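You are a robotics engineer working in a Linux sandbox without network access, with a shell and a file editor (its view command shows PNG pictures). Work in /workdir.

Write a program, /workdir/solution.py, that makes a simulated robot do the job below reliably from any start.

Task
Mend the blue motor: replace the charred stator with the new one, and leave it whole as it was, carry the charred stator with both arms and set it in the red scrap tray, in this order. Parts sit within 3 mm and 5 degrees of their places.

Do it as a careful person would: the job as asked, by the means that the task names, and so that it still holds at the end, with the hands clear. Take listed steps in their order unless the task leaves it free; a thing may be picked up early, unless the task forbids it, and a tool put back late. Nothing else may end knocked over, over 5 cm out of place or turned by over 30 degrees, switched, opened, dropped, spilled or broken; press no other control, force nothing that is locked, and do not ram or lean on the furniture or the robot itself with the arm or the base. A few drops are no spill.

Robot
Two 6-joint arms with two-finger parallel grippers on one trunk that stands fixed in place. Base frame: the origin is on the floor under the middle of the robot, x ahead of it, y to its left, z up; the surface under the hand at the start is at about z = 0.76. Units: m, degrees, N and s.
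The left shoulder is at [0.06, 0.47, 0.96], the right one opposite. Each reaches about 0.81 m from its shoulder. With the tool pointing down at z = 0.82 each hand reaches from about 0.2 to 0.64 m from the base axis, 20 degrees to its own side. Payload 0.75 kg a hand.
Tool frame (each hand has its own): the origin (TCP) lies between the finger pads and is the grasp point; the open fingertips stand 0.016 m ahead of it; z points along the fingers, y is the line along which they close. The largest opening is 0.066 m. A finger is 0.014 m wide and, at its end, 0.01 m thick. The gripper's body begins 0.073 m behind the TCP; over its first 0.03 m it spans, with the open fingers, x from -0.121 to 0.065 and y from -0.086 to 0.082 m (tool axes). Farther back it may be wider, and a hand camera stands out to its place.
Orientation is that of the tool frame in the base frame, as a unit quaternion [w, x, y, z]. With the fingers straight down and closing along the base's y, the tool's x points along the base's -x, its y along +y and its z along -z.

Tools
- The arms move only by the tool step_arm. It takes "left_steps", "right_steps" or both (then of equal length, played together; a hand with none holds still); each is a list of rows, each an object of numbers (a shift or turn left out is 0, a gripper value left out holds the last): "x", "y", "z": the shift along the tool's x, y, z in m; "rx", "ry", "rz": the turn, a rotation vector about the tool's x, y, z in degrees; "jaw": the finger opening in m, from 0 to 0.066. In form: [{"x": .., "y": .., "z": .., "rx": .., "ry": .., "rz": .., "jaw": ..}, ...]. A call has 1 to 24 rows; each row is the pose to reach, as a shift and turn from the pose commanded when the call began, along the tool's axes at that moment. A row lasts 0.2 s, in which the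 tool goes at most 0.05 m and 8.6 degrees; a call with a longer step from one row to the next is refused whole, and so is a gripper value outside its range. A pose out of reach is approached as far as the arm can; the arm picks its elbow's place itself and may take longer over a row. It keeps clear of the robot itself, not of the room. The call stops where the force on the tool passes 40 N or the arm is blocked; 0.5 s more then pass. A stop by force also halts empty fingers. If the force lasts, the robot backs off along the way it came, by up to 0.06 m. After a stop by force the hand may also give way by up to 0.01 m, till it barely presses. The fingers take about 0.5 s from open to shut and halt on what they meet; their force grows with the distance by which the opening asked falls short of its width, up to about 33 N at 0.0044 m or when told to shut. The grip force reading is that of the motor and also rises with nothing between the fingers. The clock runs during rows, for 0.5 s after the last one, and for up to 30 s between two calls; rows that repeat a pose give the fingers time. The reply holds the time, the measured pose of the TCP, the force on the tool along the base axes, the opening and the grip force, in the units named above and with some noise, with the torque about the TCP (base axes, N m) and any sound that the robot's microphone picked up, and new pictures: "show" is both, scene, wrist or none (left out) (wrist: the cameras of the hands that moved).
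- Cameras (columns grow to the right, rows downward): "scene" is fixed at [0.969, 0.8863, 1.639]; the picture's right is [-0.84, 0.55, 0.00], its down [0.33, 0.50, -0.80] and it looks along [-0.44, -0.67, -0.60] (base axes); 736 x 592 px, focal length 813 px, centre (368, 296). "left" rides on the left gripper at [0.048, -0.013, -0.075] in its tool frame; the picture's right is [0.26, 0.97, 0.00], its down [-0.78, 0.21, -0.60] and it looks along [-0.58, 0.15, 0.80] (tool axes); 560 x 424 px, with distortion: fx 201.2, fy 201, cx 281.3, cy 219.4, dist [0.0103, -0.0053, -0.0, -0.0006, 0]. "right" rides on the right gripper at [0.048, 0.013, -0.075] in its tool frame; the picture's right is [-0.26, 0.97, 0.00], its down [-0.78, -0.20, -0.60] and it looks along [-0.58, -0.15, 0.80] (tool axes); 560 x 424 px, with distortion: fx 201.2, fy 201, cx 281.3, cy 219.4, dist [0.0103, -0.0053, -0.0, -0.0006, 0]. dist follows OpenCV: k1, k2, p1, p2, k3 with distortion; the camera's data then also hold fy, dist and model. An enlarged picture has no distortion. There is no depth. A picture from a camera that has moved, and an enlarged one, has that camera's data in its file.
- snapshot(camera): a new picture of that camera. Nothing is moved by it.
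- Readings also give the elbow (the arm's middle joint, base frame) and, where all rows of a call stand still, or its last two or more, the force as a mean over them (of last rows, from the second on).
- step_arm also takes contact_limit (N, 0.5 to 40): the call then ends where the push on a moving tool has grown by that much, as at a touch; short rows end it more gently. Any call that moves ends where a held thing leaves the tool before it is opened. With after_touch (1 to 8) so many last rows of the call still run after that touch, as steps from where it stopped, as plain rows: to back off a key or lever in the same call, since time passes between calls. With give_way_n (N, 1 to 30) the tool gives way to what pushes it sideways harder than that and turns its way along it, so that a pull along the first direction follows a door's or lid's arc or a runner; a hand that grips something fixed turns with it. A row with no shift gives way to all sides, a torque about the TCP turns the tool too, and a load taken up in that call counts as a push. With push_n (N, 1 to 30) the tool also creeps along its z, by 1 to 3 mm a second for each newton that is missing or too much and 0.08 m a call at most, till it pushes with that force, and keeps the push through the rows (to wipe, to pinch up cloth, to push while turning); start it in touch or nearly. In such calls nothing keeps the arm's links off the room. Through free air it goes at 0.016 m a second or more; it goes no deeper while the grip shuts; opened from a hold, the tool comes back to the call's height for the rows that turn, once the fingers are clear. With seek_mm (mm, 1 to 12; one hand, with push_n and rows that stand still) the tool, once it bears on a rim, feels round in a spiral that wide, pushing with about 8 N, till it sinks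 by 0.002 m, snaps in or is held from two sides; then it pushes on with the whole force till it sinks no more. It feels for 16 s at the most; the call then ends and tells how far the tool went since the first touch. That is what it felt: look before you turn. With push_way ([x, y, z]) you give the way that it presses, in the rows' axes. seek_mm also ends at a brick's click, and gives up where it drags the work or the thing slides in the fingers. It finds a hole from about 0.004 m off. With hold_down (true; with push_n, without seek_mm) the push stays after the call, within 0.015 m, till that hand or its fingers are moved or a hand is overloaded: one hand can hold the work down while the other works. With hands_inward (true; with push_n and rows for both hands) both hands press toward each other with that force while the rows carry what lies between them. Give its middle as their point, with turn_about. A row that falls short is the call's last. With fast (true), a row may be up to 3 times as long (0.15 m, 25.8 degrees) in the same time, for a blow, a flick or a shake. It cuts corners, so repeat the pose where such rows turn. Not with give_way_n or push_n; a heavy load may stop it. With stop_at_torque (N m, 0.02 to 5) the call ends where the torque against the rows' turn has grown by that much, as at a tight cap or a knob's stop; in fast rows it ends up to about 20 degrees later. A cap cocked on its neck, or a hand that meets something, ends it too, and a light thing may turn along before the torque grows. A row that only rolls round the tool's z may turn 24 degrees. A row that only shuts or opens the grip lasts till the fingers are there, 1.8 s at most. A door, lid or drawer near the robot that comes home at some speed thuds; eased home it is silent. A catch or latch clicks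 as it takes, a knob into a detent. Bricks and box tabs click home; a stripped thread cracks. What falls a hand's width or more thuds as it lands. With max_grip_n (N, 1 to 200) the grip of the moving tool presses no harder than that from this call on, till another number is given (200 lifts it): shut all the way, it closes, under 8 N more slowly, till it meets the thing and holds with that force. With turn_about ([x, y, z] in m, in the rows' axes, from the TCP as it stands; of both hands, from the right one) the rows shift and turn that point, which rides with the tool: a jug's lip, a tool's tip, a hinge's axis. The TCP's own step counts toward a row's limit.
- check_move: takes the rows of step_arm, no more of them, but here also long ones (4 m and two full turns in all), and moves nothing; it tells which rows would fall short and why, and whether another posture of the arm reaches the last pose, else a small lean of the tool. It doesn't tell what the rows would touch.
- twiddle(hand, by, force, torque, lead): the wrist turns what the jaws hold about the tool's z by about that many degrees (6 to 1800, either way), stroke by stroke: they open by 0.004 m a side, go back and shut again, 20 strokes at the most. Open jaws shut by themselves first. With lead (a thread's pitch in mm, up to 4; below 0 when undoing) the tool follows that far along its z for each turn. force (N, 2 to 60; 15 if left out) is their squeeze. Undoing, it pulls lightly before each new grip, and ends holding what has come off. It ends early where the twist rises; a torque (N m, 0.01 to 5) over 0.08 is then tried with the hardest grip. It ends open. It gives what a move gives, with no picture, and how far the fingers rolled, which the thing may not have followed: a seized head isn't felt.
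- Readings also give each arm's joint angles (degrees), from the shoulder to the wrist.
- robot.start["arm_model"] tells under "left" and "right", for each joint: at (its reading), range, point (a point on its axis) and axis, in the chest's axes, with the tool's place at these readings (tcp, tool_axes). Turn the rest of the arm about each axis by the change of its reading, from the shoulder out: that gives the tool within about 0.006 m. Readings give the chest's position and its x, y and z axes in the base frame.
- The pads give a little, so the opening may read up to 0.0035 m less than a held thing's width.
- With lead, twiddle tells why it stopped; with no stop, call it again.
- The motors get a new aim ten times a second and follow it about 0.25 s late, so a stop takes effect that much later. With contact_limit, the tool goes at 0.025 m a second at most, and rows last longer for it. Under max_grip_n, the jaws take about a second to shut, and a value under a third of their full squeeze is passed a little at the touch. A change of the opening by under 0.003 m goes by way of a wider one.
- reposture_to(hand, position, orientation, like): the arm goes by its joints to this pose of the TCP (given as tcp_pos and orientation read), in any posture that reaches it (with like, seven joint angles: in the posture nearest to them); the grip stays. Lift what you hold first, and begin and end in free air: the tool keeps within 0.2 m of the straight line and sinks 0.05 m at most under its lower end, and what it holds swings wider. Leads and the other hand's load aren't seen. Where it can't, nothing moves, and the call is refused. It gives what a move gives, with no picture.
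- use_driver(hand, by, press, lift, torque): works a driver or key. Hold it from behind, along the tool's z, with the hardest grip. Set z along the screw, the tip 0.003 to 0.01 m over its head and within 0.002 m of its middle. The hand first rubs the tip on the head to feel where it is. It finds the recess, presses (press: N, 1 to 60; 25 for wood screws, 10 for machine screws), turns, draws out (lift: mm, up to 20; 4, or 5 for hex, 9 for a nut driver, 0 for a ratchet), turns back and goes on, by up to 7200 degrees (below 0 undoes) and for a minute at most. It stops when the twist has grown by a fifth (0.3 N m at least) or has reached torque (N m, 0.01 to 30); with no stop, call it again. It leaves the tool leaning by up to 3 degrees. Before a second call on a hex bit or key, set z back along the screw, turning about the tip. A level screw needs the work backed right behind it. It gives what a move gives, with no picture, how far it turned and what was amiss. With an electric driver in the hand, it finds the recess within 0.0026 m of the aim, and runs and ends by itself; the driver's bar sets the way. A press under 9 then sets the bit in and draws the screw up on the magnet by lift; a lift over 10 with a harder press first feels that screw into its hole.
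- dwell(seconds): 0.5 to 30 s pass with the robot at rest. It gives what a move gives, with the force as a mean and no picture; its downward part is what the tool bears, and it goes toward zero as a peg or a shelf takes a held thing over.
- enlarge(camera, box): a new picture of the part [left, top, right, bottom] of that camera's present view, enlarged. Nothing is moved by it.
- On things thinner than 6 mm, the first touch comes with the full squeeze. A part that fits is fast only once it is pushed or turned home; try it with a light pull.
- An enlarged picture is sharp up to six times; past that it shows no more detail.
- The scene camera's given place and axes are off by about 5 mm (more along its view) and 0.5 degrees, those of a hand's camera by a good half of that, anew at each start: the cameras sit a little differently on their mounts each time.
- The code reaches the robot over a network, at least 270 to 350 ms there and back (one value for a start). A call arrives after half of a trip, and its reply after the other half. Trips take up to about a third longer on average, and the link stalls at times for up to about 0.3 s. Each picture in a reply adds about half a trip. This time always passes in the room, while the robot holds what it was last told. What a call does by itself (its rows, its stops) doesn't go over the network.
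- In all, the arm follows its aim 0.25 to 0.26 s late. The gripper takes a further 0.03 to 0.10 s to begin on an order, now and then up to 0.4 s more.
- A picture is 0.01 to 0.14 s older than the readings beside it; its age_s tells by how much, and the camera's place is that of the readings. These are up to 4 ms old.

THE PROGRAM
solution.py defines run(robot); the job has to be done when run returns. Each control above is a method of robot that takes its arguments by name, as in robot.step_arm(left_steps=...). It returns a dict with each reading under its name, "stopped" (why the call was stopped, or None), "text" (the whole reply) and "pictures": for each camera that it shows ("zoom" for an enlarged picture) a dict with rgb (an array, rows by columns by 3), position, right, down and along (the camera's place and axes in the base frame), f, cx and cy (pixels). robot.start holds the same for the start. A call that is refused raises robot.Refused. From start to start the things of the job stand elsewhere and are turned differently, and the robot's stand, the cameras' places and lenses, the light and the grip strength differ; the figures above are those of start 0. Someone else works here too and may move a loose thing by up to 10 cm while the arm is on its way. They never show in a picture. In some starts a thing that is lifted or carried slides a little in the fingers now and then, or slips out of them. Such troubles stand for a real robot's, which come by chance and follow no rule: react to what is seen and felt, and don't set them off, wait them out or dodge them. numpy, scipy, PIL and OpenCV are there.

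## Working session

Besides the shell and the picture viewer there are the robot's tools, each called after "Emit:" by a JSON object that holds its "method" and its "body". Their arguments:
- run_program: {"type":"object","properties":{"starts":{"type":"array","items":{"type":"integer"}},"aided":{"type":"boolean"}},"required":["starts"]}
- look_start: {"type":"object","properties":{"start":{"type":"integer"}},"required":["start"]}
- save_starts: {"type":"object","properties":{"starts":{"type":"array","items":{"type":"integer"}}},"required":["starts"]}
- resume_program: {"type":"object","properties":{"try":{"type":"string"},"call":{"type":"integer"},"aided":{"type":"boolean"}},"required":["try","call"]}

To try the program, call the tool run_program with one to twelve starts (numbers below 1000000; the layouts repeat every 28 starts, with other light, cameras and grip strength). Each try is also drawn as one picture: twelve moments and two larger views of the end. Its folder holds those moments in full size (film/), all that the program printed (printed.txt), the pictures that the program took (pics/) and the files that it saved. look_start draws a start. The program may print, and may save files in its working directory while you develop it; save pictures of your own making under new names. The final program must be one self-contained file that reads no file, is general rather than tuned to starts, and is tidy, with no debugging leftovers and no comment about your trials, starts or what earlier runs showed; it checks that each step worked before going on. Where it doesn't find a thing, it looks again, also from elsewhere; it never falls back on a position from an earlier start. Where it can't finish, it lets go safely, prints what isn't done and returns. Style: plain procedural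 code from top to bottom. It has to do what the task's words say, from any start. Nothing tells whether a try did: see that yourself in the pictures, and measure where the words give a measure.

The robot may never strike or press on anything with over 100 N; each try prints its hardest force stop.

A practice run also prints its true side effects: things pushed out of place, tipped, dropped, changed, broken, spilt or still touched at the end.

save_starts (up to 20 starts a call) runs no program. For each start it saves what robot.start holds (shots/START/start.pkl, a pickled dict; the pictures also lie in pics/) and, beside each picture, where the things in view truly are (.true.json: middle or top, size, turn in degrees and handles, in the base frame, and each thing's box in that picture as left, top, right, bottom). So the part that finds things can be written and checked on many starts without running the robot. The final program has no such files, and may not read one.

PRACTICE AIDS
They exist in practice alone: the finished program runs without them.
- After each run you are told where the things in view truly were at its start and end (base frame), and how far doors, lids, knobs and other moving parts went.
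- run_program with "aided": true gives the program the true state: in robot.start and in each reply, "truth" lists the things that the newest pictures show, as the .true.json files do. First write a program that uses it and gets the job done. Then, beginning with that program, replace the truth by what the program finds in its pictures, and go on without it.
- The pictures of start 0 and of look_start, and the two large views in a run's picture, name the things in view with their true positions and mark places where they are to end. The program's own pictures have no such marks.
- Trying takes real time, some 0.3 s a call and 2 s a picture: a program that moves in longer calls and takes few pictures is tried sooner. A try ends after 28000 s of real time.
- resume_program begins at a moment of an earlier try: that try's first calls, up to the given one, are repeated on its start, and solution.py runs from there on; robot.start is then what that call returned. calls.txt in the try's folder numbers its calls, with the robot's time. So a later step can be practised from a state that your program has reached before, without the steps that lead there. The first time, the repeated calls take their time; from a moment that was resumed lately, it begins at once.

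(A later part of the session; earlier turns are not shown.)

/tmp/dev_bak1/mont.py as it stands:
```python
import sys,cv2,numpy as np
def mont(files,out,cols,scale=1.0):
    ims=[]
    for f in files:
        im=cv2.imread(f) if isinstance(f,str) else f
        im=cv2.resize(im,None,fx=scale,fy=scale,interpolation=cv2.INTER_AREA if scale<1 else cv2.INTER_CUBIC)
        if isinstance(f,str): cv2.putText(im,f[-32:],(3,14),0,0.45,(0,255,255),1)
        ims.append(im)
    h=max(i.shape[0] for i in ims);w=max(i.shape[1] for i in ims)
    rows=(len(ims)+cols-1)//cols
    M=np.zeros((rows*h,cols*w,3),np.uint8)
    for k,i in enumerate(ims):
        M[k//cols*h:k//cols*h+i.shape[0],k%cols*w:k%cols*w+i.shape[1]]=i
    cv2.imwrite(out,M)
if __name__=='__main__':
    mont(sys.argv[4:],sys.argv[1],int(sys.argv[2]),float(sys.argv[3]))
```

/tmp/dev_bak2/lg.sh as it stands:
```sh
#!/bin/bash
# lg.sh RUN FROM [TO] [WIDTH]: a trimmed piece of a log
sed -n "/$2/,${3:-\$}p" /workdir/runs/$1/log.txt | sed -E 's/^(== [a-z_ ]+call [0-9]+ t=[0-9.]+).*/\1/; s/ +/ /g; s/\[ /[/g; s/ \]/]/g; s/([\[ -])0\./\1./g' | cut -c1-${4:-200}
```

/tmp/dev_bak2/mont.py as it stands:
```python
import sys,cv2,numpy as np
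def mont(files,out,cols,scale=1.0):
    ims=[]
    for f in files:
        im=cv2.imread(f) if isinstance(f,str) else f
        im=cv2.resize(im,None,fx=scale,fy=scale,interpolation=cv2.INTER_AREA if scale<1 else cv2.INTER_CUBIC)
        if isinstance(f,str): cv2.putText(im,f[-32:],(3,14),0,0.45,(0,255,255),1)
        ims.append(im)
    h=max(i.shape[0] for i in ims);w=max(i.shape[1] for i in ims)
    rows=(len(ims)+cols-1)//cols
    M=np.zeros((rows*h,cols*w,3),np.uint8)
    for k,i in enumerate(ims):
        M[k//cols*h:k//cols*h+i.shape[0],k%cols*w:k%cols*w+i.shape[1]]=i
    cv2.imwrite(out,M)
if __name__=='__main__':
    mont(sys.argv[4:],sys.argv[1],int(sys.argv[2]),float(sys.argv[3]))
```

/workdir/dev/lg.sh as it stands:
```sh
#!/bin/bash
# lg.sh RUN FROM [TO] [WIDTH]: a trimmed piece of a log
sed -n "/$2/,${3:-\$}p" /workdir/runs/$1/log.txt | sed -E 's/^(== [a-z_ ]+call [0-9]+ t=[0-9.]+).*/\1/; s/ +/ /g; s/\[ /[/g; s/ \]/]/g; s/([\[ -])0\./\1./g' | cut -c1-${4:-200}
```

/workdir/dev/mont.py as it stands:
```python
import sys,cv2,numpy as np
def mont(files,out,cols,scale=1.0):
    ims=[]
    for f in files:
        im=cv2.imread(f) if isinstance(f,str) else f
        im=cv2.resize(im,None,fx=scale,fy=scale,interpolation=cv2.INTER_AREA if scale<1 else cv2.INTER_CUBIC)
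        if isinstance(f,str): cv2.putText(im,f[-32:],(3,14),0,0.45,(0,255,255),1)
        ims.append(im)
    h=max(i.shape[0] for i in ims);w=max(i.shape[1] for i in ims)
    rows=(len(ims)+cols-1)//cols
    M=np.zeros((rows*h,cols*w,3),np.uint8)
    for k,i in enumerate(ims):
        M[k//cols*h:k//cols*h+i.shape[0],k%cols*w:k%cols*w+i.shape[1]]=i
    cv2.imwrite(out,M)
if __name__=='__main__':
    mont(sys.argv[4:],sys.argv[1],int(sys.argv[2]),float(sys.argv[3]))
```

```bash
cd /workdir; cat dev/p1_vision.py dev/p2_camera.py
```

```text
# ---------------------------------------------------------------- geometry
# A pose is a pair (point, rotation matrix). A part's origin is the middle of its foot.

def unit(v):
    return v / (np.linalg.norm(v, axis=-1, keepdims=True) + 1e-12)


def spin(vector):
    return Rotation.from_rotvec(vector).as_matrix()


def about_z(degrees):
    return spin(UP * np.radians(degrees))


def swing(a, b):
    """The smallest rotation that takes the direction a to the direction b."""
    axis = np.cross(a, b)
    return spin(unit(axis) * np.arctan2(np.linalg.norm(axis), a @ b))


def compose(a, b):
    return a[0] + a[1] @ b[0], a[1] @ b[1]


def inverse(a):
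    return -a[1].T @ a[0], a[1].T


def angle_between(a, b):
    return np.degrees(np.arccos(np.clip(unit(a) @ unit(b), -1, 1)))


def wrap(degrees, period=360):
    return (degrees + period / 2) % period - period / 2


def heading(v):
    return np.degrees(np.arctan2(v[1], v[0]))


def flat(v):
    return np.array([v[0], v[1], 0.0])


def project(cam, points):
    d = points - cam["position"]
    depth = np.maximum(d @ cam["along"], 1e-3)
    x, y = d @ cam["right"] / depth, d @ cam["down"] / depth
    if "dist" in cam:
        k1, k2, p1, p2, _ = cam["dist"]
        r2 = np.minimum(x * x + y * y, 4.0)
        gain = 1 + k1 * r2 + k2 * r2 * r2
        x, y = (x * gain + 2 * p1 * x * y + p2 * (r2 + 2 * x * x),
                y * gain + p1 * (r2 + 2 * y * y) + 2 * p2 * x * y)
    return np.stack([cam["cx"] + cam["f"] * x, cam["cy"] + cam.get("fy", cam["f"]) * y], -1)


def sample(image, uv):
    """Bilinear values of an image at pixel places of any shape; zero outside it."""
    points = uv.reshape(-1, 2).astype(np.float32)
    count = len(points)
    padded = np.zeros((-(-max(count, 1) // 1024) * 1024, 2), np.float32)
    padded[:count] = points
    values = cv2.remap(image, padded.reshape(-1, 1024, 2), None, cv2.INTER_LINEAR)
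    return values.reshape((-1,) + image.shape[2:])[:count].reshape(uv.shape[:-1] + image.shape[2:])


# ---------------------------------------------------------------- the parts' shapes
# circles: (radius, height, weight); walls: (radius, bottom, top, weight);
# solid: cones (bottom, top, lower radius, upper radius) that hide what lies behind;
# paint: rings (radius, height, colour, weight) that show that colour (or, weighted below zero, don't).

COVER = dict(
    circles=[(0.098, 0.0058, 1), (0.0846, 0.0137, 0.7), (0.0859, 0.0072, 0.5), (0.0496, 0.0275, 1),
             (0.0216, 0.0429, 2), (0.0218, 0.0328, 1), (0.0097, 0.044, 3)],
    walls=[(0.022, 0.033, 0.043, 1)],
    solid=[(0, 0.0058, 0.098, 0.098), (0.0058, 0.0137, 0.0859, 0.0846), (0.0137, 0.0275, 0.0846, 0.0496),
           (0.0275, 0.0328, 0.0496, 0.0218), (0.0328, 0.0435, 0.0218, 0.0216)],
    paint=[(0.092, 0.006, "blue", 1), (0.075, 0.017, "blue", 1), (0.058, 0.024, "blue", 1),
           (0.036, 0.030, "blue", 1), (0.112, 0.005, "blue", -1)])
SHAFT_IN_COVER = dict(circles=[(0.0073, 0.112, 2), (0.0038, 0.1135, 1)], walls=[(0.0075, 0.046, 0.111, 1.5)],
                      solid=[(0.044, 0.112, 0.0075, 0.0075)], paint=[])
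MOTOR = {key: COVER[key] + SHAFT_IN_COVER[key] for key in COVER}
HOUSING = dict(
    circles=[(0.098, 0.0355, 1), (0.082, 0.0363, 0.7), (0.081, 0.0446, 1), (0.0703, 0.0458, 1)],
    walls=[],
    solid=[(0, 0.022, 0.03, 0.086), (0.022, 0.032, 0.086, 0.086), (0.032, 0.036, 0.098, 0.098),
           (0.036, 0.045, 0.082, 0.081)],
    paint=[(0.075, 0.045, "pink", 3), (0.090, 0.036, "pink", -1), (0.062, 0.045, "pink", -1)])
STATOR = dict(
    circles=[(0.0669, 0.0377, 1), (0.0669, 0.0199, 0.7), (0.0496, 0.0436, 0.4), (0.0174, 0.0689, 1.5),
             (0.0149, 0.0695, 1), (0.0174, 0.0592, 1), (0.0073, 0.1436, 2), (0.0038, 0.145, 1.5)],
    walls=[(0.0075, 0.072, 0.142, 2), (0.0175, 0.06, 0.068, 1), (0.0669, 0.021, 0.037, 1)],
    solid=[(0, 0.02, 0.0175, 0.0175), (0.02, 0.0377, 0.0669, 0.0669), (0.0377, 0.042, 0.064, 0.061),
           (0.059, 0.069, 0.0174, 0.0174), (0.042, 0.1436, 0.0075, 0.0075)],
    paint=[(0.057, 0.042, "copper", 1), (0.041, 0.041, "copper", 2), (0.026, 0.038, "copper", -1),
           (0.08, 0.037, "copper", -1)])


def square(half_x, half_y, height, weight, corner=0.0):
    """The four sides of a level rectangle, as lines that stop short of its corners."""
    return [line for side in (-1, 1) for line in (
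        ((side * half_x, corner - half_y, height), (side * half_x, half_y - corner, height), weight),
        ((corner - half_x, side * half_y, height), (half_x - corner, side * half_y, height), weight))]


def frame(half_x, half_y, height):
    """Points along the sides of a level rectangle."""
    return np.concatenate([np.linspace(a, b, 9)[:-1] for a, b, _ in square(half_x, half_y, height, 0, 0.01)])


TRAY = dict(
    circles=[], walls=[], solid=[], paint=[], blocks=[(0.1, 0.095, 0, 0.035)],
    lines=square(0.1, 0.095, 0.035, 1, 0.015) + square(0.0985, 0.0935, 0.002, 1, 0.015),
    patches=[(frame(0.096, 0.091, 0.034), "red", 1), (frame(0.101, 0.096, 0.008), "red", 1),
             (frame(0.05, 0.05, 0.035), "red", 0.5), (frame(0.105, 0.1, 0), "red", -1),
             (frame(0.105, 0.1, 0.037), "red", -1)])
REST = dict(
    circles=[(0.0165, 0.03, 2)], walls=[], solid=[], paint=[], blocks=[(0.05, 0.05, 0, 0.03)],
    lines=square(0.05, 0.05, 0.03, 1) + square(0.05, 0.05, 0.001, 0.5),
    patches=[(frame(0.043, 0.043, 0.03), "wood", 1), (frame(0.028, 0.028, 0.03), "wood", 0.5),
             (frame(0.056, 0.056, 0), "wood", -1), (frame(0.056, 0.056, 0.032), "wood", -1)])


def circle(radius, height, count):
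    a = np.linspace(0, 2 * np.pi, count, endpoint=False)
    return (np.stack([radius * np.cos(a), radius * np.sin(a), np.full(count, height)], 1),
            np.stack([-np.sin(a), np.cos(a), np.zeros(count)], 1))


def hidden_by(shape, pose, points, eye):
    """Which of the points a part hides from the eye."""
    points, eye = (points - pose[0]) @ pose[1], (eye - pose[0]) @ pose[1]
    way = eye - points
    length = np.linalg.norm(way, axis=1, keepdims=True)
    steps = np.minimum(np.arange(0.002, 0.24, 0.002)[None], length)
    ray = points[:, None] + steps[..., None] * (way / length)[:, None]
    r, z = np.hypot(ray[..., 0], ray[..., 1]), ray[..., 2]
    inside = np.zeros(r.shape, bool)
    for z0, z1, r0, r1 in shape["solid"]:
        inside |= (z > z0) & (z < z1 - 0.0007) & (r < r0 + (r1 - r0) * (z - z0) / (z1 - z0) - 0.0007)
    for half_x, half_y, z0, z1 in shape.get("blocks", []):
        inside |= ((abs(ray[..., 0]) < half_x - 0.001) & (abs(ray[..., 1]) < half_y - 0.001)
                   & (z > z0) & (z < z1 - 0.001))
    return inside.any(1)


def visible(view, shape, pose, local, others):
    """Which of a part's points a view shows. The others are shapes, each with its offset and its turn."""
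    world = pose[0] + local @ pose[1].T
    eye = view["position"]
    seen = (sample(view["clear"], project(view, world)) > 0.99) & ((world - eye) @ view["along"] > 0.015)
    for other, (offset, turn) in [(shape, (0, pose[1]))] + list(others):
        seen &= ~hidden_by(other, (pose[0] + offset, turn), world, eye)
    return seen


def outline(view, shape, pose, others=()):
    """Points, tangents and weights of the part's edges that this view shows."""
    eye = (view["position"] - pose[0]) @ pose[1]
    pieces = []
    for radius, height, weight in shape["circles"]:
        pieces.append(circle(radius, height, int(14 + radius * 750)) + (weight,))
    lines = list(shape.get("lines", []))
    for radius, z0, z1, weight in shape["walls"]:
        distance = np.hypot(eye[0], eye[1])
        if distance > radius * 1.5:
            for side in (-1, 1):
                a = np.arctan2(eye[1], eye[0]) + side * np.arccos(radius / distance)
                x, y = radius * np.cos(a), radius * np.sin(a)
                lines.append(((x, y, z0), (x, y, z1), weight))
    for a, b, weight in lines:
        a, b = np.array(a), np.array(b)
        count = int(3 + np.linalg.norm(b - a) / shape.get("pitch", 0.005))
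        pieces.append((np.linspace(a, b, count), np.tile(unit(b - a), (count, 1)), weight))
    points, tangents = (np.concatenate([piece[k] for piece in pieces]) for k in (0, 1))
    weights = np.concatenate([np.full(len(piece[0]), float(piece[2])) for piece in pieces])
    seen = visible(view, shape, pose, points, others)
    return points[seen], tangents[seen], weights[seen]


def paint_points(view, shape, pose, others=()):
    """Points of the part that this view shows, with each one's colour index and weight."""
    rings = [(circle(radius, height, 36)[0], colour, weight) for radius, height, colour, weight in shape["paint"]]
    rings += shape.get("patches", [(np.zeros((0, 3)), "red", 0)])
    points = np.concatenate([ring[0] for ring in rings])
    colours = np.concatenate([np.full(len(ring[0]), ring[1]) for ring in rings])
    weights = np.concatenate([np.full(len(ring[0]), float(ring[2])) for ring in rings])
    seen = visible(view, shape, pose, points + UP * 0.002, others)
    if "blocks" in shape:
        world = placed(pose, points)
        seen &= (weights > 0) | ~hidden_by(shape, pose, world, 2 * world - view["position"])
    return points[seen], colours[seen], weights[seen]


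# ---------------------------------------------------------------- pictures
# Colours: (hue in degrees, hue spread, least and greatest saturation).

COLOURS = dict(blue=(213, 16, 0.25, 1.0), pink=(352, 20, 0.11, 0.58), copper=(20, 12, 0.42, 1.0),
               red=(4, 12, 0.33, 1.0), wood=(33, 9, 0.42, 1.0), lead=(356, 11, 0.45, 1.0))


def prepare(picture):
    """A picture with the maps that the fitting needs."""
    view = dict(picture)
    rgb = picture["rgb"].astype(np.float32) / 255
    view["tone"] = cv2.GaussianBlur(np.sqrt(rgb + 0.01), (0, 0), 0.7)
    dx, dy = cv2.Sobel(view["tone"], -1, 1, 0) / 8, cv2.Sobel(view["tone"], -1, 0, 1) / 8
    xx, yy, xy = (dx * dx).sum(2), (dy * dy).sum(2), (dx * dy).sum(2)
    strength = cv2.GaussianBlur(xx + yy, (0, 0), 1.5) + 0.012 ** 2
    view["edges"] = np.dstack([xx - yy, 2 * xy]) / strength[..., None]
    smooth = cv2.GaussianBlur(rgb, (0, 0), 1.0)
    hue, saturation, value = cv2.split(cv2.cvtColor(smooth, cv2.COLOR_RGB2HSV))
    for colour, (middle, spread, low, high) in COLOURS.items():
        view[colour] = (np.clip(2 - abs(wrap(hue - middle)) / spread * 1.3, 0, 1)
                        * np.clip((saturation - low) / 0.1 + 0.5, 0, 1)
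                        * np.clip((high - saturation) / 0.1 + 0.5 + (high == 1), 0, 1)
                        * np.clip(value / 0.1 - 0.5, 0, 1))
    view["clear"] = np.zeros(rgb.shape[:2], np.float32)
    view["clear"][2:-2, 2:-2] = 1
    return view


def blurred(view, name, blur):
    if (name, blur) not in view:
        view[name, blur] = cv2.GaussianBlur(view[name], (0, 0), blur)
    return view[name, blur]


def nudge(pose, steps):
    """Poses shifted by steps[..., :3] and turned by steps[..., 3:] about the part's middle."""
    turn = spin(steps[..., 3:]) @ pose[1]
    return pose[0] + (pose[1][:, 2] - turn[..., 2]) * 0.04 + steps[..., :3], turn


def placed(poses, local):
    return poses[0][..., None, :] + local @ np.swapaxes(poses[1], -1, -2)


def pixel_slopes(view, pose, steps, points):
    """Where points of a nudged part lie in the picture, and how they move with each further step."""
    uv = project(view, placed(nudge(pose, steps + np.eye(7, 6, -1) * 1e-5), points))
    return uv[0], (uv[1:] - uv[0]) / 1e-5


def edge_normals(view, pose, points, tangents):
    along = project(view, placed(pose, points + tangents * 1e-4)) - project(view, placed(pose, points))
    return unit(along)[:, ::-1] * [1, -1]


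def doubt(view, pose, shift, rise, lean, aim, turn=0):
    """Covariance of a part's pose: its own shift, rise (m), lean and turn, and the camera's aim (degrees)."""
    arm = np.cross(pose[0] + UP * 0.04 - view["position"], np.eye(3))
    camera = np.vstack([arm, np.eye(3)]) * np.radians(aim)
    own = np.r_[shift, shift, rise, np.radians([lean, lean, turn])] + 1e-5
    return camera @ camera.T + np.diag(own ** 2)


def search(view, shape, pose, cover, others=()):
    """The nudge of a guessed pose that suits the picture best, by an annealed random search."""
    random = np.random.default_rng(0)
    prior, parents, reach, rounds = np.linalg.inv(cover), np.zeros((1, 6)), None, 0
    while reach is None or reach > 0.8:
        if rounds % 3 == 0:
            centre = parents[0]
            points, tangents, weights = outline(view, shape, nudge(pose, centre), others)
            spots, colours, tints = paint_points(view, shape, nudge(pose, centre), others)
            if len(points) < 12:
                break
            uv, slopes = pixel_slopes(view, pose, centre, np.vstack([points, spots]))
            n, count = edge_normals(view, nudge(pose, centre), points, tangents), len(points)
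            facing = np.stack([n[:, 0] ** 2 - n[:, 1] ** 2, 2 * n[:, 0] * n[:, 1]], 1) * weights[:, None]
            across = (slopes[:, :count] * n).sum(-1)
            metric = across * weights @ across.T / weights.sum()
            reach = reach or 2 * np.sqrt(np.trace(metric @ cover)) + 1
        spread = np.linalg.cholesky(np.linalg.inv(prior * (1 + 0.3 * rounds) + metric / reach ** 2))
        size = 1500 if rounds < 3 else 500
        steps = parents[random.integers(len(parents), size=size)] + random.standard_normal((size, 6)) @ spread.T
        steps[:len(parents)] = parents
        moved = (uv.ravel() + (steps - centre) @ slopes.reshape(6, -1)).reshape(size, -1, 2)
        blur = int(np.clip(2 ** np.round(np.log2(reach * 0.35)), 1, 8))
        score = (sample(blurred(view, "edges", blur), moved[:, :count]).reshape(size, -1) @ facing.ravel()
                 * blur ** 0.7 / max(weights.sum(), 30))
        for colour in set(colours):
            pick = np.flatnonzero(colours == colour)
            score += (sample(blurred(view, colour, blur), moved[:, count + pick]) @ tints[pick]
                      / max(tints[tints > 0].sum(), 20))
        score -= 0.004 * (steps @ prior * steps).sum(1)
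        parents = steps[np.argsort(-score)[:16]]
        reach, rounds = reach * 0.72, rounds + 1
    return parents[0]


def edge_offsets(view, uv, normals, reach):
    """How far along its normal each point's edge lies, in pixels, and how clear it is."""
    t = np.arange(-reach - 1.0, reach + 1.01, 0.5)
    line = uv[:, None] + t[None, :, None] * normals[:, None]
    side = normals[:, None, ::-1] * [1, -1]
    tone = sum(sample(view["tone"], line + k * side) for k in (-1.5, 0, 1.5)) / 3
    slope = np.linalg.norm(tone[:, 2:] - tone[:, :-2], axis=-1)
    before, at, after = slope[:, :-2], slope[:, 1:-1], slope[:, 2:]
    t = t[2:-2]
    merit = np.where((at >= before) & (at > after), np.sqrt(at) * np.exp(-(t / reach) ** 2), 0)
    rows, k = np.arange(len(uv)), merit.argmax(1)
    before, at, after = before[rows, k], at[rows, k], after[rows, k]
    offset = t[k] + 0.25 * np.clip((after - before) / (2 * at - before - after + 1e-9), -1, 1)
    return offset, np.where(merit[rows, k] > 0, np.clip(at / 0.02 - 0.3, 0, 1), 0)


def fit(view, shape, guess, cover, others=()):
    """A part's pose in a picture, and its merit: how well the part's edges and paint bear it out."""
    total, prior, share = search(view, shape, guess, cover, others), np.linalg.inv(cover), 0.0
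    pose = nudge(guess, total)
    scale = np.clip(view["f"] / np.linalg.norm(pose[0] + UP * 0.04 - view["position"]) / 1800, 1, 2)
    points, tangents, weights = outline(view, shape, pose, others)
    if len(points) < 12:
        return pose, 0.0
    for reach in (3, 3, 2, 2):
        uv, slopes = pixel_slopes(view, guess, total, points)
        normals = edge_normals(view, pose, points, tangents)
        offset, clear = edge_offsets(view, uv, normals, np.round(reach * scale))
        across, step = (slopes * normals).sum(-1), np.zeros(6)
        for _ in range(4):
            miss = (offset - step @ across) / scale
            w = weights * clear / (1 + (miss / (0.3 * reach)) ** 2) / (3 * scale) ** 2
            step = np.linalg.solve(across * w @ across.T + prior, across * w @ offset - prior @ total)
        total = total + step
        pose = nudge(guess, total)
        share = (weights * clear) @ (abs(miss) < 1.0) / max(weights.sum(), 40)
    spots, colours, tints = paint_points(view, shape, pose, others)
    uv = project(view, placed(pose, spots))
    paint = sum(sample(view[colour], uv[colours == colour]) @ tints[colours == colour] for colour in set(colours))
    paint /= max(tints[tints > 0].sum(), 20)
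    show(view, [(shape, pose)], shape_name(shape), share, paint)  #D
    return pose, share + 0.4 * min(paint, share)


def round_about(view, image, pose, radius, height):
    """An image's values on a ring of a part, for every half degree."""
    return sample(image, project(view, placed(pose, circle(radius, height, 720)[0])))


def ring_blur(values, degrees):
    return gaussian_filter1d(values, 2 * degrees, mode="wrap")


def turn_by_holes(view, shape, pose, others=()):
    """How far a cover or the housing is turned from a pose, by the three holes in its flange, and how clearly."""
    height, tone, dark = 0.036 if shape is HOUSING else 0.005, np.log(view["tone"].mean(-1)), []
    for radius in (0.09, 0.091, 0.092):
        on, outside = (ring_blur(round_about(view, tone, pose, r, height), 0.5) for r in (radius, radius + 0.004))
        dark.append(np.minimum.reduce([np.roll(on, 6), np.roll(on, -6), outside + 0.05]) - on)
    seen = visible(view, shape, pose, circle(0.091, height + 0.001, 720)[0], others)
    score = ring_blur((np.clip(np.max(dark, 0), 0, None) * seen).reshape(3, -1).sum(0), 0.5)
    rival = np.roll(score, -score.argmax())[12:-12].max()
    return wrap(score.argmax() / 2 - 90, 120), score.max() / (rival + 0.01)


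def turn_by_leads(view, pose, others=()):
    """How far a stator is turned from a pose, by its fourteen coils and its two red leads, and how clearly."""
    copper = round_about(view, view["copper"], pose, 0.058, 0.043)
    seen = visible(view, STATOR, pose, circle(0.058, 0.044, 720)[0], others)
    wave = (copper - copper.mean()) * seen @ np.exp(14j * np.radians(np.arange(720) / 2))
    turns, score = (np.angle(-wave, deg=True) + 360 * np.arange(14)) / 14, np.zeros(14)
    for radius, height, spread in ((0.03, 0.046, 16), (0.035, 0.047, 15), (0.04, 0.047, 14.5), (0.044, 0.046, 14)):
        seen = minimum_filter1d(visible(view, STATOR, pose, circle(radius, height, 720)[0], others), 21, mode="wrap")
        red = np.clip(ring_blur(round_about(view, view["lead"], pose, radius, height), 3) * 4, 0, 1)
        for side in (-1, 1):
            score += (red - 0.5 * seen)[np.round(2 * (turns + side * spread)).astype(int) % 720]
    return wrap(turns[score.argmax()]), np.diff(np.sort(score))[-1]


def likely_places(view, shape, height):
    """The places on the bench where a part's colours show best, the best first."""
    feet = np.stack(np.meshgrid(np.arange(0.32, 0.74, 0.006), np.arange(-0.6, 0.5, 0.006), height), -1).reshape(-1, 3)
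    whole = dict(view, clear=np.ones_like(view["clear"]))
    middle = view["position"] + view["along"] * (height - view["position"][2]) / view["along"][2]
    spots, colours, tints = paint_points(whole, shape, (middle, about_z(90)))
    uv = project(view, feet[:, None] + spots @ about_z(90).T)
    score = sum(sample(view[colour], uv[:, colours == colour]) @ tints[colours == colour] for colour in set(colours))
    places = []
    while len(places) < 3 and score.max() > 0.12 * tints[tints > 0].sum():
        places.append(feet[score.argmax()])
        score[np.linalg.norm(feet - places[-1], axis=1) < 0.08] = 0
    return places


def bench_edge(view):
    """The x of the bench's near edge: the line across the picture with dark floor on one side of it."""
    x, y = np.meshgrid(np.arange(0.28, 0.56, 0.002), np.arange(-0.5, 0.35, 0.01), indexing="ij")
    best = (0, None)
    for slope in np.arange(-0.04, 0.041, 0.005):
        uv = project(view, np.stack([x + slope * y, y, np.full(x.shape, BENCH)], -1))
        tone, seen = sample(view["tone"], uv).min(-1), sample(view["clear"], uv) > 0.99
        step = (np.clip(tone[4:] - tone[:-4], 0, 0.3) * seen[4:] * seen[:-4]).sum(1)
        step = np.convolve(step, [1, 2, 1], "same")
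        best = max(best, (step.max(), x[step.argmax() + 2, 0]))
    return best[1]
# ---------------------------------------------------------------- the hands' own fingers in their cameras

def finger_edges(opening):
    """The fingers' outer edges as seen from the hand's camera, in the tool frame."""
    lines = []
    for side in (-1, 1):
        def at(x, y, z):
            return (x + 0.0034, side * (opening / 2 + y), z - 0.0006)
        lines += [(at(-0.0051, 0, 0.016), at(0.0051, 0, 0.016), 3),
                  (at(-0.0051, 0, 0.016), at(-0.0152, 0.0027, -0.014), 1),
                  (at(0.0051, 0.0017, 0.016), at(0.0114, 0.014, -0.014), 1)]
    return dict(circles=[], walls=[], solid=[], lines=lines, paint=[], pitch=0.0015)


def hide_fingers(view, tool, opening):
    """Marks the part of a hand camera's picture that its own fingers fill."""
    for side in (-1, 1):
        corners = np.array([(-0.0065, -0.001, 0.0175), (0.0065, -0.001, 0.0175), (0.0065, 0.003, 0.0175),
                            (0.013, 0.016, -0.014), (0.016, 0.034, -0.032), (0.012, 0.042, -0.046),
                            (-0.036, 0.005, -0.075), (0.012, 0.004, -0.075), (0, 0.04, -0.075)])
        corners[:, 1] = side * (corners[:, 1] + opening / 2)
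        corners[:, 0] += 0.0034
        hull = cv2.convexHull(np.clip(project(view, placed(tool, corners)), -3000, 3000).astype(np.int32))
        cv2.fillConvexPoly(view["clear"], hull, 0)
```

```bash
cd /workdir; for s in 48 49 5 27 30 31; do echo "## $s"; dev/lg.sh 039_start$s "== put_in_new" "/== over/" 230 | grep -E "^ g|STOP|TEXT|Troub" | head -16 | sed -E 's/ \| bott.*//' ; done
```

```text
## 48
 g 191 [.5867 .0104 .7812] l F[-11 10 -9] lag[7 -5 36] o14.6 r F[2 2 -6] lag[7 0 34] o14.4 T new [.588 .008 .7815] y-81 t1
 g 192 [.5897 .0081 .7869] l F[-7 6 -8] lag[7 -5 43] o14.7 r F[8 8 -8] lag[7 -1 42] o14.4 T new [.592 .006 .7865] y-81 t0
 g 193 [.5936 .005 .7976] l F[-12 11 -9] lag[6 -5 38] o14.6 r F[10 9 -6] lag[6 -1 37] o14.4 T new [.596 .002 .7975] y-81 t1
 g 194 [.5968 .0016 .8074] l F[-14 13 -11] lag[5 -4 39] o14.6 r F[4 3 -6] lag[6 0 38] o14.4 T new [.598 -.001 .8075] y-81 t1
 g 195 [.6 -.0017 .8168] l F[-15 12 -10] lag[5 -4 39] o14.6 r F[4 5 -6] lag[6 1 38] o14.4 T new [.601 -.004 .8165] y-82 t1
 g 196 [.6044 -.0055 .8208] l F[-16 13 -11] lag[4 -3 40] o14.6 r F[0 0 -6] lag[4 2 39] o14.4 T new [.606 -.008 .8205] y-82 t1
 g 197 [.5621 -.0481 .8048] l F[12 -13 -8] lag[3 -1 55] o14.7 r F[14 12 -15] lag[4 3 55] o14.4 T new [.563 -.051 .8045] y-85 t1
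 g 198 [.5178 -.0899 .8039] l F[10 -13 -5] lag[3 0 46] o14.7 r F[12 10 -18] lag[3 4 46] o14.4 T new [.52 -.092 .8025] y-86 t1
 TEXT 327.9 heard: thud
 g 199 [.4737 -.1273 .8189] l F[-6 10 -5] lag[3 -3 30] o14.7 r F[7 5 -12] lag[3 1 30] o14.4 T new [.475 -.13 .8175] y-88 t1
 g 200 [.4625 -.1406 .8213] l F[-11 15 -5] lag[2 -3 29] o14.7 r F[7 4 -13] lag[3 2 28] o14.4 T new [.464 -.143 .8205] y-88 t2
Trouble: the housing isn't seen
Trouble: the housing isn't seen
Trouble: the housing isn't seen
Trouble: the housing isn't seen
Trouble: the housing isn't seen
## 49
 g 170 [.5957 .0141 .7812] l F[-12 11 -9] lag[4 -7 36] o14.7 r F[5 5 -6] lag[7 1 35] o14.5 T new [.598 .015 .7805] y-99 t0
 g 171 [.5985 .0119 .7875] l F[-11 9 -9] lag[5 -7 42] o14.7 r F[6 6 -8] lag[7 0 41] o14.5 T new [.601 .012 .7865] y-99 t0
 g 172 [.6026 .0093 .7971] l F[-10 9 -7] lag[4 -7 38] o14.7 r F[8 8 -6] lag[6 0 38] o14.5 T new [.605 .01 .7965] y-99 t1
 g 173 [.6068 .0057 .8074] l F[-14 13 -9] lag[2 -6 38] o14.7 r F[7 5 -6] lag[5 1 37] o14.5 T new [.609 .006 .8065] y-100 t0
 g 174 [.61 -.0001 .8185] l F[-6 6 -2] lag[1 -3 24] o0.0 r F[3 2 -12] lag[5 3 50] o14.5 T new [.611 .001 .8045] y-100 t2
Trouble: the new stator slipped out of the fingers
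 STOP 285.6 stopped in row 1 (left hand): the held thing left the tool; the commanded pose is now the measured one
 g 175 [.6091 -.0013 .813] l F[7 -7 1] lag[0 0 0] o0.0 r F[-2 0 -8] lag[0 0 0] o14.5 T new [.608 -.001 .7935] y-100 t3
 g 198 [.596 -.0114 .7812] l F[-14 12 -8] lag[7 -4 38] o14.5 r F[5 5 -6] lag[7 -1 34] o14.2 T new [.603 -.005 .7895] y-100 t1
 g 199 [.5992 -.0147 .7883] l F[-10 7 -9] lag[7 -3 43] o14.5 r F[8 6 -6] lag[6 0 39] o14.2 T new [.607 -.009 .7975] y-100 t0
 g 200 [.6018 -.0167 .7966] l F[-13 12 -9] lag[8 -3 41] o14.5 r F[3 4 -6] lag[6 -1 38] o14.2 T new [.61 -.01 .8055] y-100 t0
 g 201 [.6063 -.0205 .8059] l F[-16 14 -10] lag[6 -2 41] o14.5 r F[6 5 -6] lag[5 1 37] o14.2 T new [.614 -.014 .8145] y-101 t1
 g 202 [.6096 -.0229 .8151] l F[-18 14 -11] lag[5 -2 41] o14.5 r F[3 3 -6] lag[4 1 37] o14.2 T new [.617 -.016 .8235] y-101 t1
 g 203 [.6129 -.0252 .8206] l F[-18 16 -11] lag[5 -2 42] o14.5 r F[1 1 -5] lag[4 1 38] o14.2 T new [.62 -.019 .8295] y-101 t1
 STOP 331.7 stopped in row 20 (right hand): the force on the tool passed its limit at 40 N (the readings are from after the stop); the commanded pose is now the measured one
 g 204 [.5707 -.0607 .7839] l F[6 -8 0] lag[0 0 0] o14.5 r F[-6 -5 1] lag[0 0 0] o14.2 T new [.578 -.055 .7925] y-103 t2
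## 5
 g 201 [.5955 .0145 .7813] l F[-12 10 -9] lag[8 -4 35] o14.5 r F[5 6 -6] lag[8 -1 35] o14.4 T new [.597 .02 .7805] y-97 t0
 g 202 [.5996 .0107 .7885] l F[-5 4 -8] lag[7 -3 41] o14.5 r F[7 5 -6] lag[6 0 40] o14.4 T new [.601 .015 .7885] y-97 t1
 g 203 [.6028 .0089 .7975] l F[-12 10 -9] lag[7 -3 39] o14.5 r F[7 7 -6] lag[5 1 39] o14.4 T new [.604 .014 .7975] y-97 t1
 g 204 [.6056 .0072 .8082] l F[-14 12 -10] lag[6 -4 38] o14.5 r F[6 5 -5] lag[5 0 37] o14.4 T new [.607 .012 .8075] y-97 t1
 g 205 [.6092 .0033 .8182] l F[-16 11 -10] lag[5 -4 38] o14.5 r F[4 4 -6] lag[6 0 38] o14.4 T new [.61 .008 .8175] y-97 t0
 g 206 [.5712 -.0427 .8174] l F[7 -7 -6] lag[2 -2 41] o14.5 r F[10 8 -10] lag[2 3 40] o14.4 T new [.572 -.038 .8165] y-100 t1
 g 207 [.5274 -.0849 .8193] l F[0 -1 -6] lag[4 -2 41] o14.5 r F[10 8 -14] lag[3 3 41] o14.3 T new [.529 -.08 .8185] y-105 t0
 g 208 [.4856 -.1266 .833] l F[-10 14 -6] lag[3 -3 29] o14.5 r F[7 5 -11] lag[3 2 28] o14.3 T new [.486 -.122 .8325] y-109 t0
 g 209 [.4764 -.1372 .8297] l F[-9 11 -5] lag[2 -3 28] o14.5 r F[7 6 -13] lag[3 2 28] o14.3 T new [.477 -.132 .8295] y-110 t1
Trouble: the right hand doesn't see the cover
 g 286 [.5414 -.4324 .7727] r F[1 0 -9] lag[11 0 26] o42.5 T top [.549 -.431 .772] y-96 t1
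 g 287 [.5551 -.4328 .7958] r F[10 1 -7] lag[8 1 25] o42.5 T top [.564 -.431 .796] y-97 t3
 g 288 [.555 -.4318 .8159] r F[1 0 -8] lag[9 1 28] o42.5 T top [.564 -.43 .816] y-97 t3
 g 289 [.559 -.4312 .8371] r F[8 0 -6] lag[7 1 27] o42.5 T top [.568 -.429 .837] y-97 t3
 g 290 [.5583 -.4313 .8568] r F[2 0 -8] lag[6 1 28] o42.5 T top [.567 -.429 .857] y-97 t3
 g 291 [.5585 -.4311 .8762] r F[1 0 -8] lag[5 0 29] o42.5 T top [.568 -.429 .876] y-97 t3
## 27
 g 204 [.5489 -.0067 .7827] l F[-10 10 -8] lag[5 -6 35] o14.6 r F[4 5 -8] lag[8 -2 31] o14.2 T new [.55 -.005 .7825] y-80 t0
 g 205 [.5519 -.0112 .7909] l F[-5 4 -8] lag[7 -5 41] o14.6 r F[9 9 -10] lag[8 -1 38] o14.2 T new [.554 -.009 .7905] y-81 t1
 g 206 [.5557 -.0142 .8024] l F[-7 6 -9] lag[6 -4 38] o14.6 r F[7 9 -7] lag[7 -1 35] o14.2 T new [.558 -.012 .8015] y-81 t1
 g 207 [.5596 -.0176 .8166] l F[-10 12 -9] lag[6 -5 35] o14.6 r F[2 2 -6] lag[7 -1 33] o14.2 T new [.561 -.015 .8165] y-81 t1
 g 208 [.5646 -.022 .8206] l F[-12 11 -10] lag[5 -5 37] o14.6 r F[3 2 -6] lag[7 -1 34] o14.2 T new [.566 -.02 .8205] y-82 t0
 g 209 [.5248 -.0652 .8236] l F[1 -1 -5] lag[1 -4 33] o14.5 r F[8 6 -8] lag[4 1 31] o14.2 T new [.526 -.063 .8225] y-83 t1
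 g 210 [.4808 -.1048 .8238] l F[-9 11 -7] lag[2 -5 29] o14.6 r F[7 6 -10] lag[4 0 27] o14.2 T new [.482 -.103 .8225] y-84 t1
 g 211 [.4361 -.1478 .8223] l F[-8 12 -4] lag[3 -3 26] o14.7 r F[6 5 -12] lag[4 2 25] o14.2 T new [.438 -.145 .8205] y-85 t0
 g 212 [.4274 -.1534 .8211] l F[-8 13 -4] lag[3 -4 25] o14.7 r F[7 6 -13] lag[4 0 24] o14.2 T new [.43 -.151 .8195] y-85 t0
 g 278 [.4856 -.3815 .7768] r F[0 -1 -8] lag[9 2 24] o42.8 T top [.494 -.375 .776] y-94 t1
 g 279 [.4959 -.3793 .8049] r F[8 2 -7] lag[8 1 20] o42.8 T top [.506 -.372 .8] y-94 t3
 g 280 [.4974 -.3792 .8301] r F[1 0 -9] lag[7 0 23] o42.8 T top [.507 -.372 .825] y-94 t3
 g 281 [.4981 -.38 .8548] r F[2 0 -8] lag[7 1 23] o42.8 T top [.508 -.373 .85] y-94 t3
 g 282 [.4986 -.3807 .8783] r F[1 1 -9] lag[6 2 25] o42.8 T top [.509 -.374 .874] y-94 t3
 g 283 [.4992 -.3803 .9022] r F[2 0 -8] lag[5 2 24] o42.8 T top [.51 -.374 .898] y-95 t3
 g 284 [.4996 -.3799 .9256] r F[2 0 -7] lag[3 2 25] o42.8 T top [.51 -.373 .921] y-95 t3
## 30
 g 193 [.5554 -.0036 .7815] l F[-6 4 -7] lag[9 -1 34] o14.5 r F[8 8 -10] lag[6 1 42] o14.3 T new [.555 -.005 .7815] y-78 t0
 g 194 [.5593 -.0064 .7904] l F[-7 6 -6] lag[10 -1 35] o14.5 r F[6 7 -11] lag[7 0 44] o14.3 T new [.56 -.008 .7895] y-79 t1
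 g 195 [.5643 -.0102 .8021] l F[-12 10 -7] lag[9 -1 32] o14.5 r F[3 4 -10] lag[7 1 41] o14.3 T new [.565 -.012 .8015] y-79 t1
 g 196 [.5684 -.0135 .8129] l F[-11 10 -8] lag[9 -1 33] o14.5 r F[1 2 -9] lag[7 0 42] o14.3 T new [.568 -.015 .8125] y-79 t0
 g 197 [.5727 -.017 .8212] l F[-10 10 -7] lag[8 -1 33] o14.5 r F[1 1 -10] lag[6 0 43] o14.3 T new [.573 -.019 .8205] y-79 t0
 g 198 [.5342 -.0608 .825] l F[-2 1 -5] lag[4 -1 28] o14.5 r F[10 6 -12] lag[3 2 37] o14.3 T new [.534 -.063 .8245] y-82 t1
 g 199 [.4901 -.102 .825] l F[-8 8 -4] lag[6 -2 25] o14.5 r F[8 6 -14] lag[4 1 33] o14.3 T new [.491 -.104 .8245] y-87 t0
 g 200 [.4492 -.1454 .8245] l F[-6 8 -2] lag[4 -1 21] o14.6 r F[7 4 -15] lag[3 1 30] o14.3 T new [.45 -.146 .8235] y-88 t0
 g 201 [.4327 -.1599 .822] l F[-8 11 -2] lag[4 -1 20] o14.6 r F[6 5 -18] lag[3 1 28] o14.3 T new [.434 -.161 .8215] y-89 t0
 g 265 [.4897 -.3739 .7772] r F[1 0 -10] lag[10 3 22] o42.9 T top [.49 -.374 .777] y-98 t1
 g 266 [.4999 -.3709 .8029] r F[4 2 -7] lag[9 1 22] o42.9 T top [.502 -.37 .802] y-98 t3
 g 267 [.5026 -.3708 .8277] r F[2 0 -9] lag[8 1 23] o42.9 T top [.505 -.37 .827] y-98 t4
 g 268 [.5041 -.371 .8521] r F[2 0 -9] lag[7 1 24] o42.9 T top [.506 -.37 .852] y-99 t4
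 g 269 [.504 -.3715 .8763] r F[3 1 -8] lag[6 1 24] o42.9 T top [.506 -.371 .876] y-99 t4
 g 270 [.5058 -.3722 .9005] r F[2 -1 -8] lag[4 2 24] o42.9 T top [.507 -.372 .9] y-99 t4
 g 271 [.5041 -.3706 .9242] r F[3 1 -7] lag[4 1 24] o42.9 T top [.506 -.37 .924] y-99 t3
## 31
 g 147 [.554 -.0046 .7818] l F[-12 11 -8] lag[7 -4 36] o14.8 r F[5 6 -7] lag[6 0 31] o14.6 T new [.554 -.01 .7815] y-101 t1
 g 148 [.5574 -.0085 .7903] l F[-6 5 -7] lag[8 -3 42] o14.7 r F[9 9 -9] lag[6 1 37] o14.6 T new [.558 -.014 .7905] y-101 t1
 g 149 [.5612 -.0108 .8009] l F[-11 10 -9] lag[8 -3 39] o14.7 r F[6 5 -7] lag[5 1 35] o14.6 T new [.562 -.016 .8005] y-101 t2
 g 150 [.5648 -.0138 .8137] l F[-13 12 -10] lag[7 -3 37] o14.7 r F[3 5 -7] lag[5 1 33] o14.6 T new [.565 -.019 .8135] y-101 t1
 g 151 [.5695 -.0187 .8208] l F[-15 13 -10] lag[7 -2 38] o14.7 r F[1 0 -6] lag[5 2 34] o14.6 T new [.57 -.024 .8205] y-102 t0
 g 152 [.5298 -.0609 .821] l F[0 -1 -6] lag[3 -2 37] o14.7 r F[8 7 -10] lag[2 3 34] o14.6 T new [.529 -.067 .8205] y-104 t1
 g 153 [.4846 -.1009 .8253] l F[-7 6 -5] lag[4 -2 32] o14.7 r F[7 7 -11] lag[3 1 29] o14.6 T new [.485 -.106 .8245] y-108 t1
 g 154 [.4408 -.1433 .8266] l F[-6 10 -4] lag[5 -2 26] o14.7 r F[6 6 -12] lag[4 2 23] o14.6 T new [.441 -.148 .8255] y-109 t1
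 g 155 [.4284 -.155 .8233] l F[-9 13 -6] lag[4 -2 25] o14.8 r F[6 7 -13] lag[3 1 23] o14.6 T new [.428 -.16 .8215] y-109 t1
 g 213 [.4872 -.3824 .7772] r F[1 1 -9] lag[10 3 23] o43.5 T top [.492 -.387 .777] y-79 t1
 g 214 [.4991 -.3796 .8038] r F[6 2 -6] lag[8 2 21] o43.5 T top [.506 -.384 .804] y-80 t3
 g 215 [.5017 -.379 .8275] r F[1 1 -8] lag[8 1 24] o43.5 T top [.508 -.383 .827] y-79 t3
 g 216 [.5019 -.3804 .8523] r F[2 0 -8] lag[7 2 23] o43.5 T top [.509 -.384 .852] y-80 t3
 g 217 [.5035 -.3801 .8759] r F[3 0 -9] lag[6 2 24] o43.5 T top [.51 -.383 .876] y-79 t3
 g 218 [.5036 -.3797 .8995] r F[2 0 -8] lag[5 2 24] o43.5 T top [.51 -.383 .899] y-79 t3
 g 219 [.5036 -.3796 .9228] r F[2 0 -8] lag[3 1 25] o43.5 T top [.51 -.383 .923] y-79 t4
```

```bash
cd /workdir; ls runs/039_start49 | grep -v '^v[0-9]' ; cat runs/039_start49/printed.txt | tail -5; dev/lg.sh 039_start46 "== clear_tray" "/== take_out/" 220 | grep -v "^ V" | head -60
```

```text
calls.txt
film
film.png
log.txt
pics
printed.txt
solution.py
states.pkl
== clear_tray call 20 t=27.3
 FOUND tray [.5247 .2967 .76] y-104.3 t0.1 T red [.527 .293 .7595] y-105 t0
== push_rest_back call 22 t=27.3
 FOUND new stator [.5583 -.0021 .781] y-75.1 t0.2 T new [.557 -.005 .7805] y-78 t0
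== open_motor call 23 t=27.3
 FOUND motor [.476 -.2177 .796] y-76.5 t0.2 T top [.472 -.22 .796] y-77 t0
down r t=46.3 p=[.4724 -.2191 .8425] a=[-22 0 0] F=[-1 0 5] o=0.056 lag=[1 0 1] w=32
down r t=47.6 p=[.4737 -.2181 .8421] a=[-23 0 0] F=[-3 -1 13] o=0.0561 lag=[0 -1 -5] w=31
down r t=48.9 p=[.4742 -.2179 .8418] a=[-23 0 0] F=[-6 -4 22] o=0.0564 lag=[-2 -3 -10] w=30
hub r t=50.7 p=[.4758 -.218 .8429] a=[-24 0 0] F=[-6 -3 20] o=0.0426 lag=[-4 -3 -12] w=30 27.1
slide r t=57.2 p=[.4522 -.1611 .8432] a=[-23 4 8] F=[-4 -10 3] o=0.0424 lag=[-9 18 5] w=33 [.4431 -.1435 .8431]
slide r t=58.8 p=[.4473 -.1509 .8433] a=[-23 3 8] F=[-2 -8 4] o=0.0424 lag=[-10 20 5] w=32 [.4431 -.1435 .8431]
slide r t=60.4 p=[.4467 -.1491 .843] a=[-23 3 8] F=[-1 -11 6] o=0.0424 lag=[-13 23 5] w=32 [.4431 -.1435 .8431]
slide r t=61.8 p=[.4415 -.14 .8431] a=[-23 3 9] F=[-1 -8 3] o=0.0424 lag=[-10 18 5] w=33 [.4431 -.1435 .8431]
== pop call 43 t=63.3
 g 44 [.4411 -.1398 .7962] r F[4 4 -1] lag[1 0 10] o42.4 T top [.438 -.142 .796] y-74 t0 | bott [.438 -.142 .76] y-74 t0
 g 45 [.4395 -.1409 .7964] r F[6 7 -5] lag[2 1 15] o42.4 T top [.436 -.143 .796] y-73 t0 | bott [.436 -.143 .76] y-73 t0
 g 46 [.4379 -.1423 .7962] r F[7 6 -7] lag[4 3 20] o42.4 T top [.435 -.145 .796] y-73 t0 | bott [.435 -.145 .76] y-73 t0
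 g 47 [.4357 -.1446 .7965] r F[6 5 -11] lag[6 5 24] o42.4 T top [.432 -.147 .796] y-73 t0 | bott [.432 -.147 .76] y-73 t0
 g 48 [.4341 -.1459 .7966] r F[4 4 -16] lag[8 6 29] o42.6 T top [.431 -.148 .796] y-73 t0 | bott [.431 -.148 .76] y-73 t0
 g 49 [.4325 -.1474 .7965] r F[6 6 -18] lag[9 8 34] o42.6 T top [.429 -.15 .796] y-73 t0 | bott [.429 -.15 .76] y-73 t0
 g 50 [.4307 -.1488 .7968] r F[4 4 -20] lag[11 9 39] o42.6 T top [.427 -.151 .796] y-73 t0 | bott [.427 -.151 .76] y-73 t0
 TEXT 73.8 heard: pop
 g 51 [.4335 -.1468 .8127] r F[0 0 -11] lag[8 7 28] o42.6 T top [.43 -.149 .812] y-73 t1 | bott [.427 -.151 .76] y-73 t0
 g 52 [.436 -.1459 .8306] r F[8 6 -7] lag[4 5 24] o42.6 T top [.434 -.147 .83] y-75 t4 | bott [.427 -.151 .76] y-73 t0
 g 53 [.4321 -.1492 .8535] r F[0 1 -8] lag[5 7 26] o42.6 T top [.43 -.15 .853] y-75 t4 | bott [.427 -.151 .76] y-73 t0
 g 54 [.4329 -.1478 .8955] r F[3 3 -8] lag[3 5 27] o42.6 T top [.431 -.149 .894] y-74 t4 | bott [.427 -.151 .76] y-73 t0
 g 55 [.4334 -.147 .9316] r F[2 2 -8] lag[1 4 26] o42.6 T top [.431 -.148 .93] y-74 t4 | bott [.427 -.151 .76] y-73 t0
 TEXT 88.7 heard: thud
 STOP 89.8 stopped in row 1 (right hand): the held thing left the tool; the commanded pose is now the measured one
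 g 57 [.4967 -.3682 .9417] r F[0 1 0] lag[0 0 0] o0.0 T top [.496 -.365 .76] y-72 t0 | bott [.427 -.151 .76] y-73 t0
Trouble: the cover slipped out of the fingers
== open_motor call 57 t=89.8
 FOUND housing [.4309 -.1492 .76] y-72.0 t0.0 T bott [.427 -.151 .76] y-73 t0
 FOUND cover [.5007 -.3613 .76] y-71.5 t0.1 T top [.496 -.365 .76] y-72 t0
== take_out_charred call 60 t=91.3
```

```bash
cd /workdir; dev/lg.sh 039_start52 "== put_in_new" "" 220 | sed -E 's/ \| bott.*//' | grep -v "^ g" | sed -n 10,60p
```

```text
 V 37 c154 hand stator .68 .66 [.5433 -.0049 .7877] lean [.4 .]
 V 38 c155 hand stator .56 .53 [.5482 -.0026 .7752] lean [.2 .2]
at shaft l t=256.7 p=[.5449 -.0072 .9225] a=[-54 -2 -2] F=[-7 8 0] o=0.0402 lag=[3 -5 12] w=10 [.5451 -.0057 .9234]
at shaft r t=256.7 p=[.5477 -.0014 .8637] a=[-76 0 0] F=[-6 -6 3] o=0.0404 lag=[3 4 12] w=-29 [.5488 -.0019 .8642]
== gripped call 157 t=257.9
== over call 166 t=283.1
== put_in_new call 197 t=327.2
 V 39 c202 scene housing .91 .58 [.4275 -.1482 .7644] lean [. .1]
 FOUND housing [.4249 -.1469 .76] y-98.5 t0.1 T bott [.426 -.149 .76] y-98 t0
 V 40 c203 scene stator .83 .85 [.4271 -.1474 .7675] lean [.1 .1]
 FOUND new stator [.4256 -.1467 .765] y-117.3 t0.2 T new [.426 -.149 .7645] y-118 t0
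== turn_new call 203 t=336.6
 V 41 c204 scene housing .91 .55 [.4275 -.1483 .7644] lean [. .1]
 FOUND housing [.4249 -.1469 .76] y-98.5 t0.1 T bott [.426 -.149 .76] y-98 t0
 V 42 c205 scene stator .84 .83 [.427 -.1474 .7673] lean [.1 .1]
 FOUND new stator [.4256 -.1467 .765] y-116.6 t0.2 T new [.426 -.149 .7645] y-118 t0
 V 43 c208 hand stator .55 .86 [.4365 -.1566 .7646] lean [-6.6 .7]
 V 44 c210 hand stator .64 .91 [.4116 -.1547 .7655] lean [.1 .]
 V 45 c211 hand stator .63 .87 [.4121 -.155 .7664] lean [. -.4]
 V 46 c211 hand housing .46 .61 [.4114 -.1546 .7593] lean [. -.4]
twist .5 5.498755 -20.162627325186463 2.4288802947849035 [-.0007 .0004 -.0072]
 T new [.426 -.149 .7645] y-118 t0
Trouble: the fingers missed the shaft
== turn_new call 219 t=358.9
 V 47 c222 scene housing .90 .52 [.4275 -.1482 .7644] lean [. .1]
 FOUND housing [.4249 -.1469 .76] y-98.5 t0.1 T bott [.426 -.149 .76] y-98 t0
 V 48 c223 scene stator .85 .86 [.4271 -.1474 .7679] lean [.1 .1]
 FOUND new stator [.4253 -.1465 .765] y-117.8 t0.2 T new [.426 -.149 .7645] y-119 t0
 V 49 c226 hand stator .73 .80 [.4113 -.1546 .7617] lean [-1.7 .2]
 V 50 c228 hand stator .59 .88 [.4064 -.1546 .7662] lean [.3 -.2]
 V 51 c229 hand stator .63 .83 [.4071 -.1555 .7682] lean [.4 -.3]
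 V 52 c229 hand housing .30 .66 [.4049 -.1554 .7606] lean [.5 -.3]
twist .0 4.3386936 -20.808718010090388 2.6483210241422057 [-.0022 .0001 -.0076]
 T new [.426 -.149 .7645] y-119 t0
Trouble: the fingers missed the shaft
== turn_new call 240 t=386.5
 V 53 c243 scene housing .90 .53 [.4275 -.1482 .7644] lean [. .1]
 FOUND housing [.4249 -.1469 .76] y-98.5 t0.1 T bott [.426 -.149 .76] y-98 t0
 V 54 c244 scene stator .85 .85 [.427 -.1473 .7677] lean [.1 .1]
 FOUND new stator [.4254 -.1465 .765] y-118.5 t0.2 T new [.426 -.149 .7645] y-119 t0
 V 55 c247 hand stator .69 .87 [.4002 -.1561 .7668] lean [-.3 .3]
 V 56 c249 hand stator .63 .81 [.4034 -.1554 .7681] lean [-.4 -.2]
 V 57 c250 hand stator .65 .80 [.4016 -.1565 .7684] lean [-.1 .]
 V 58 c250 hand housing .27 .65 [.3998 -.1565 .7618] lean [-.1 .]
twist .0 3.8698187 -20.866016086496415 2.0988839408382773 [-.0019 -. -.0066]
 T new [.426 -.149 .7645] y-119 t0
Trouble: the fingers missed the shaft
== turn_new call 258 t=411.4
 V 59 c261 scene housing .90 .52 [.4275 -.1482 .7643] lean [. .1]
 FOUND housing [.4249 -.1469 .76] y-98.5 t0.1 T bott [.426 -.149 .76] y-98 t0
 V 60 c262 scene stator .85 .84 [.4271 -.1473 .7678] lean [.1 .1]
```

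```bash
cd /workdir; python3 dev/mont.py dev/m1.png 2 1.0 runs/039_start52/v043.jpg runs/039_start52/v044.jpg runs/039_start52/v055.jpg runs/039_start52/v056.jpg; sed -n 205,222p runs/039_start52/calls.txt | cut -c1-260
```

```text
205 340.0 s enlarge
206 342.8 s reposture_to
207 344.1 s step_arm
208 344.4 s snapshot
209 346.6 s step_arm
210 346.9 s snapshot
211 347.6 s snapshot
212 349.4 s step_arm
213 350.4 s step_arm
214 351.9 s step_arm
215 352.9 s step_arm
216 354.1 s step_arm
217 355.2 s step_arm
218 356.4 s step_arm
219 358.9 s step_arm
220 360.3 s step_arm
221 362.3 s reposture_to
222 362.6 s enlarge
```

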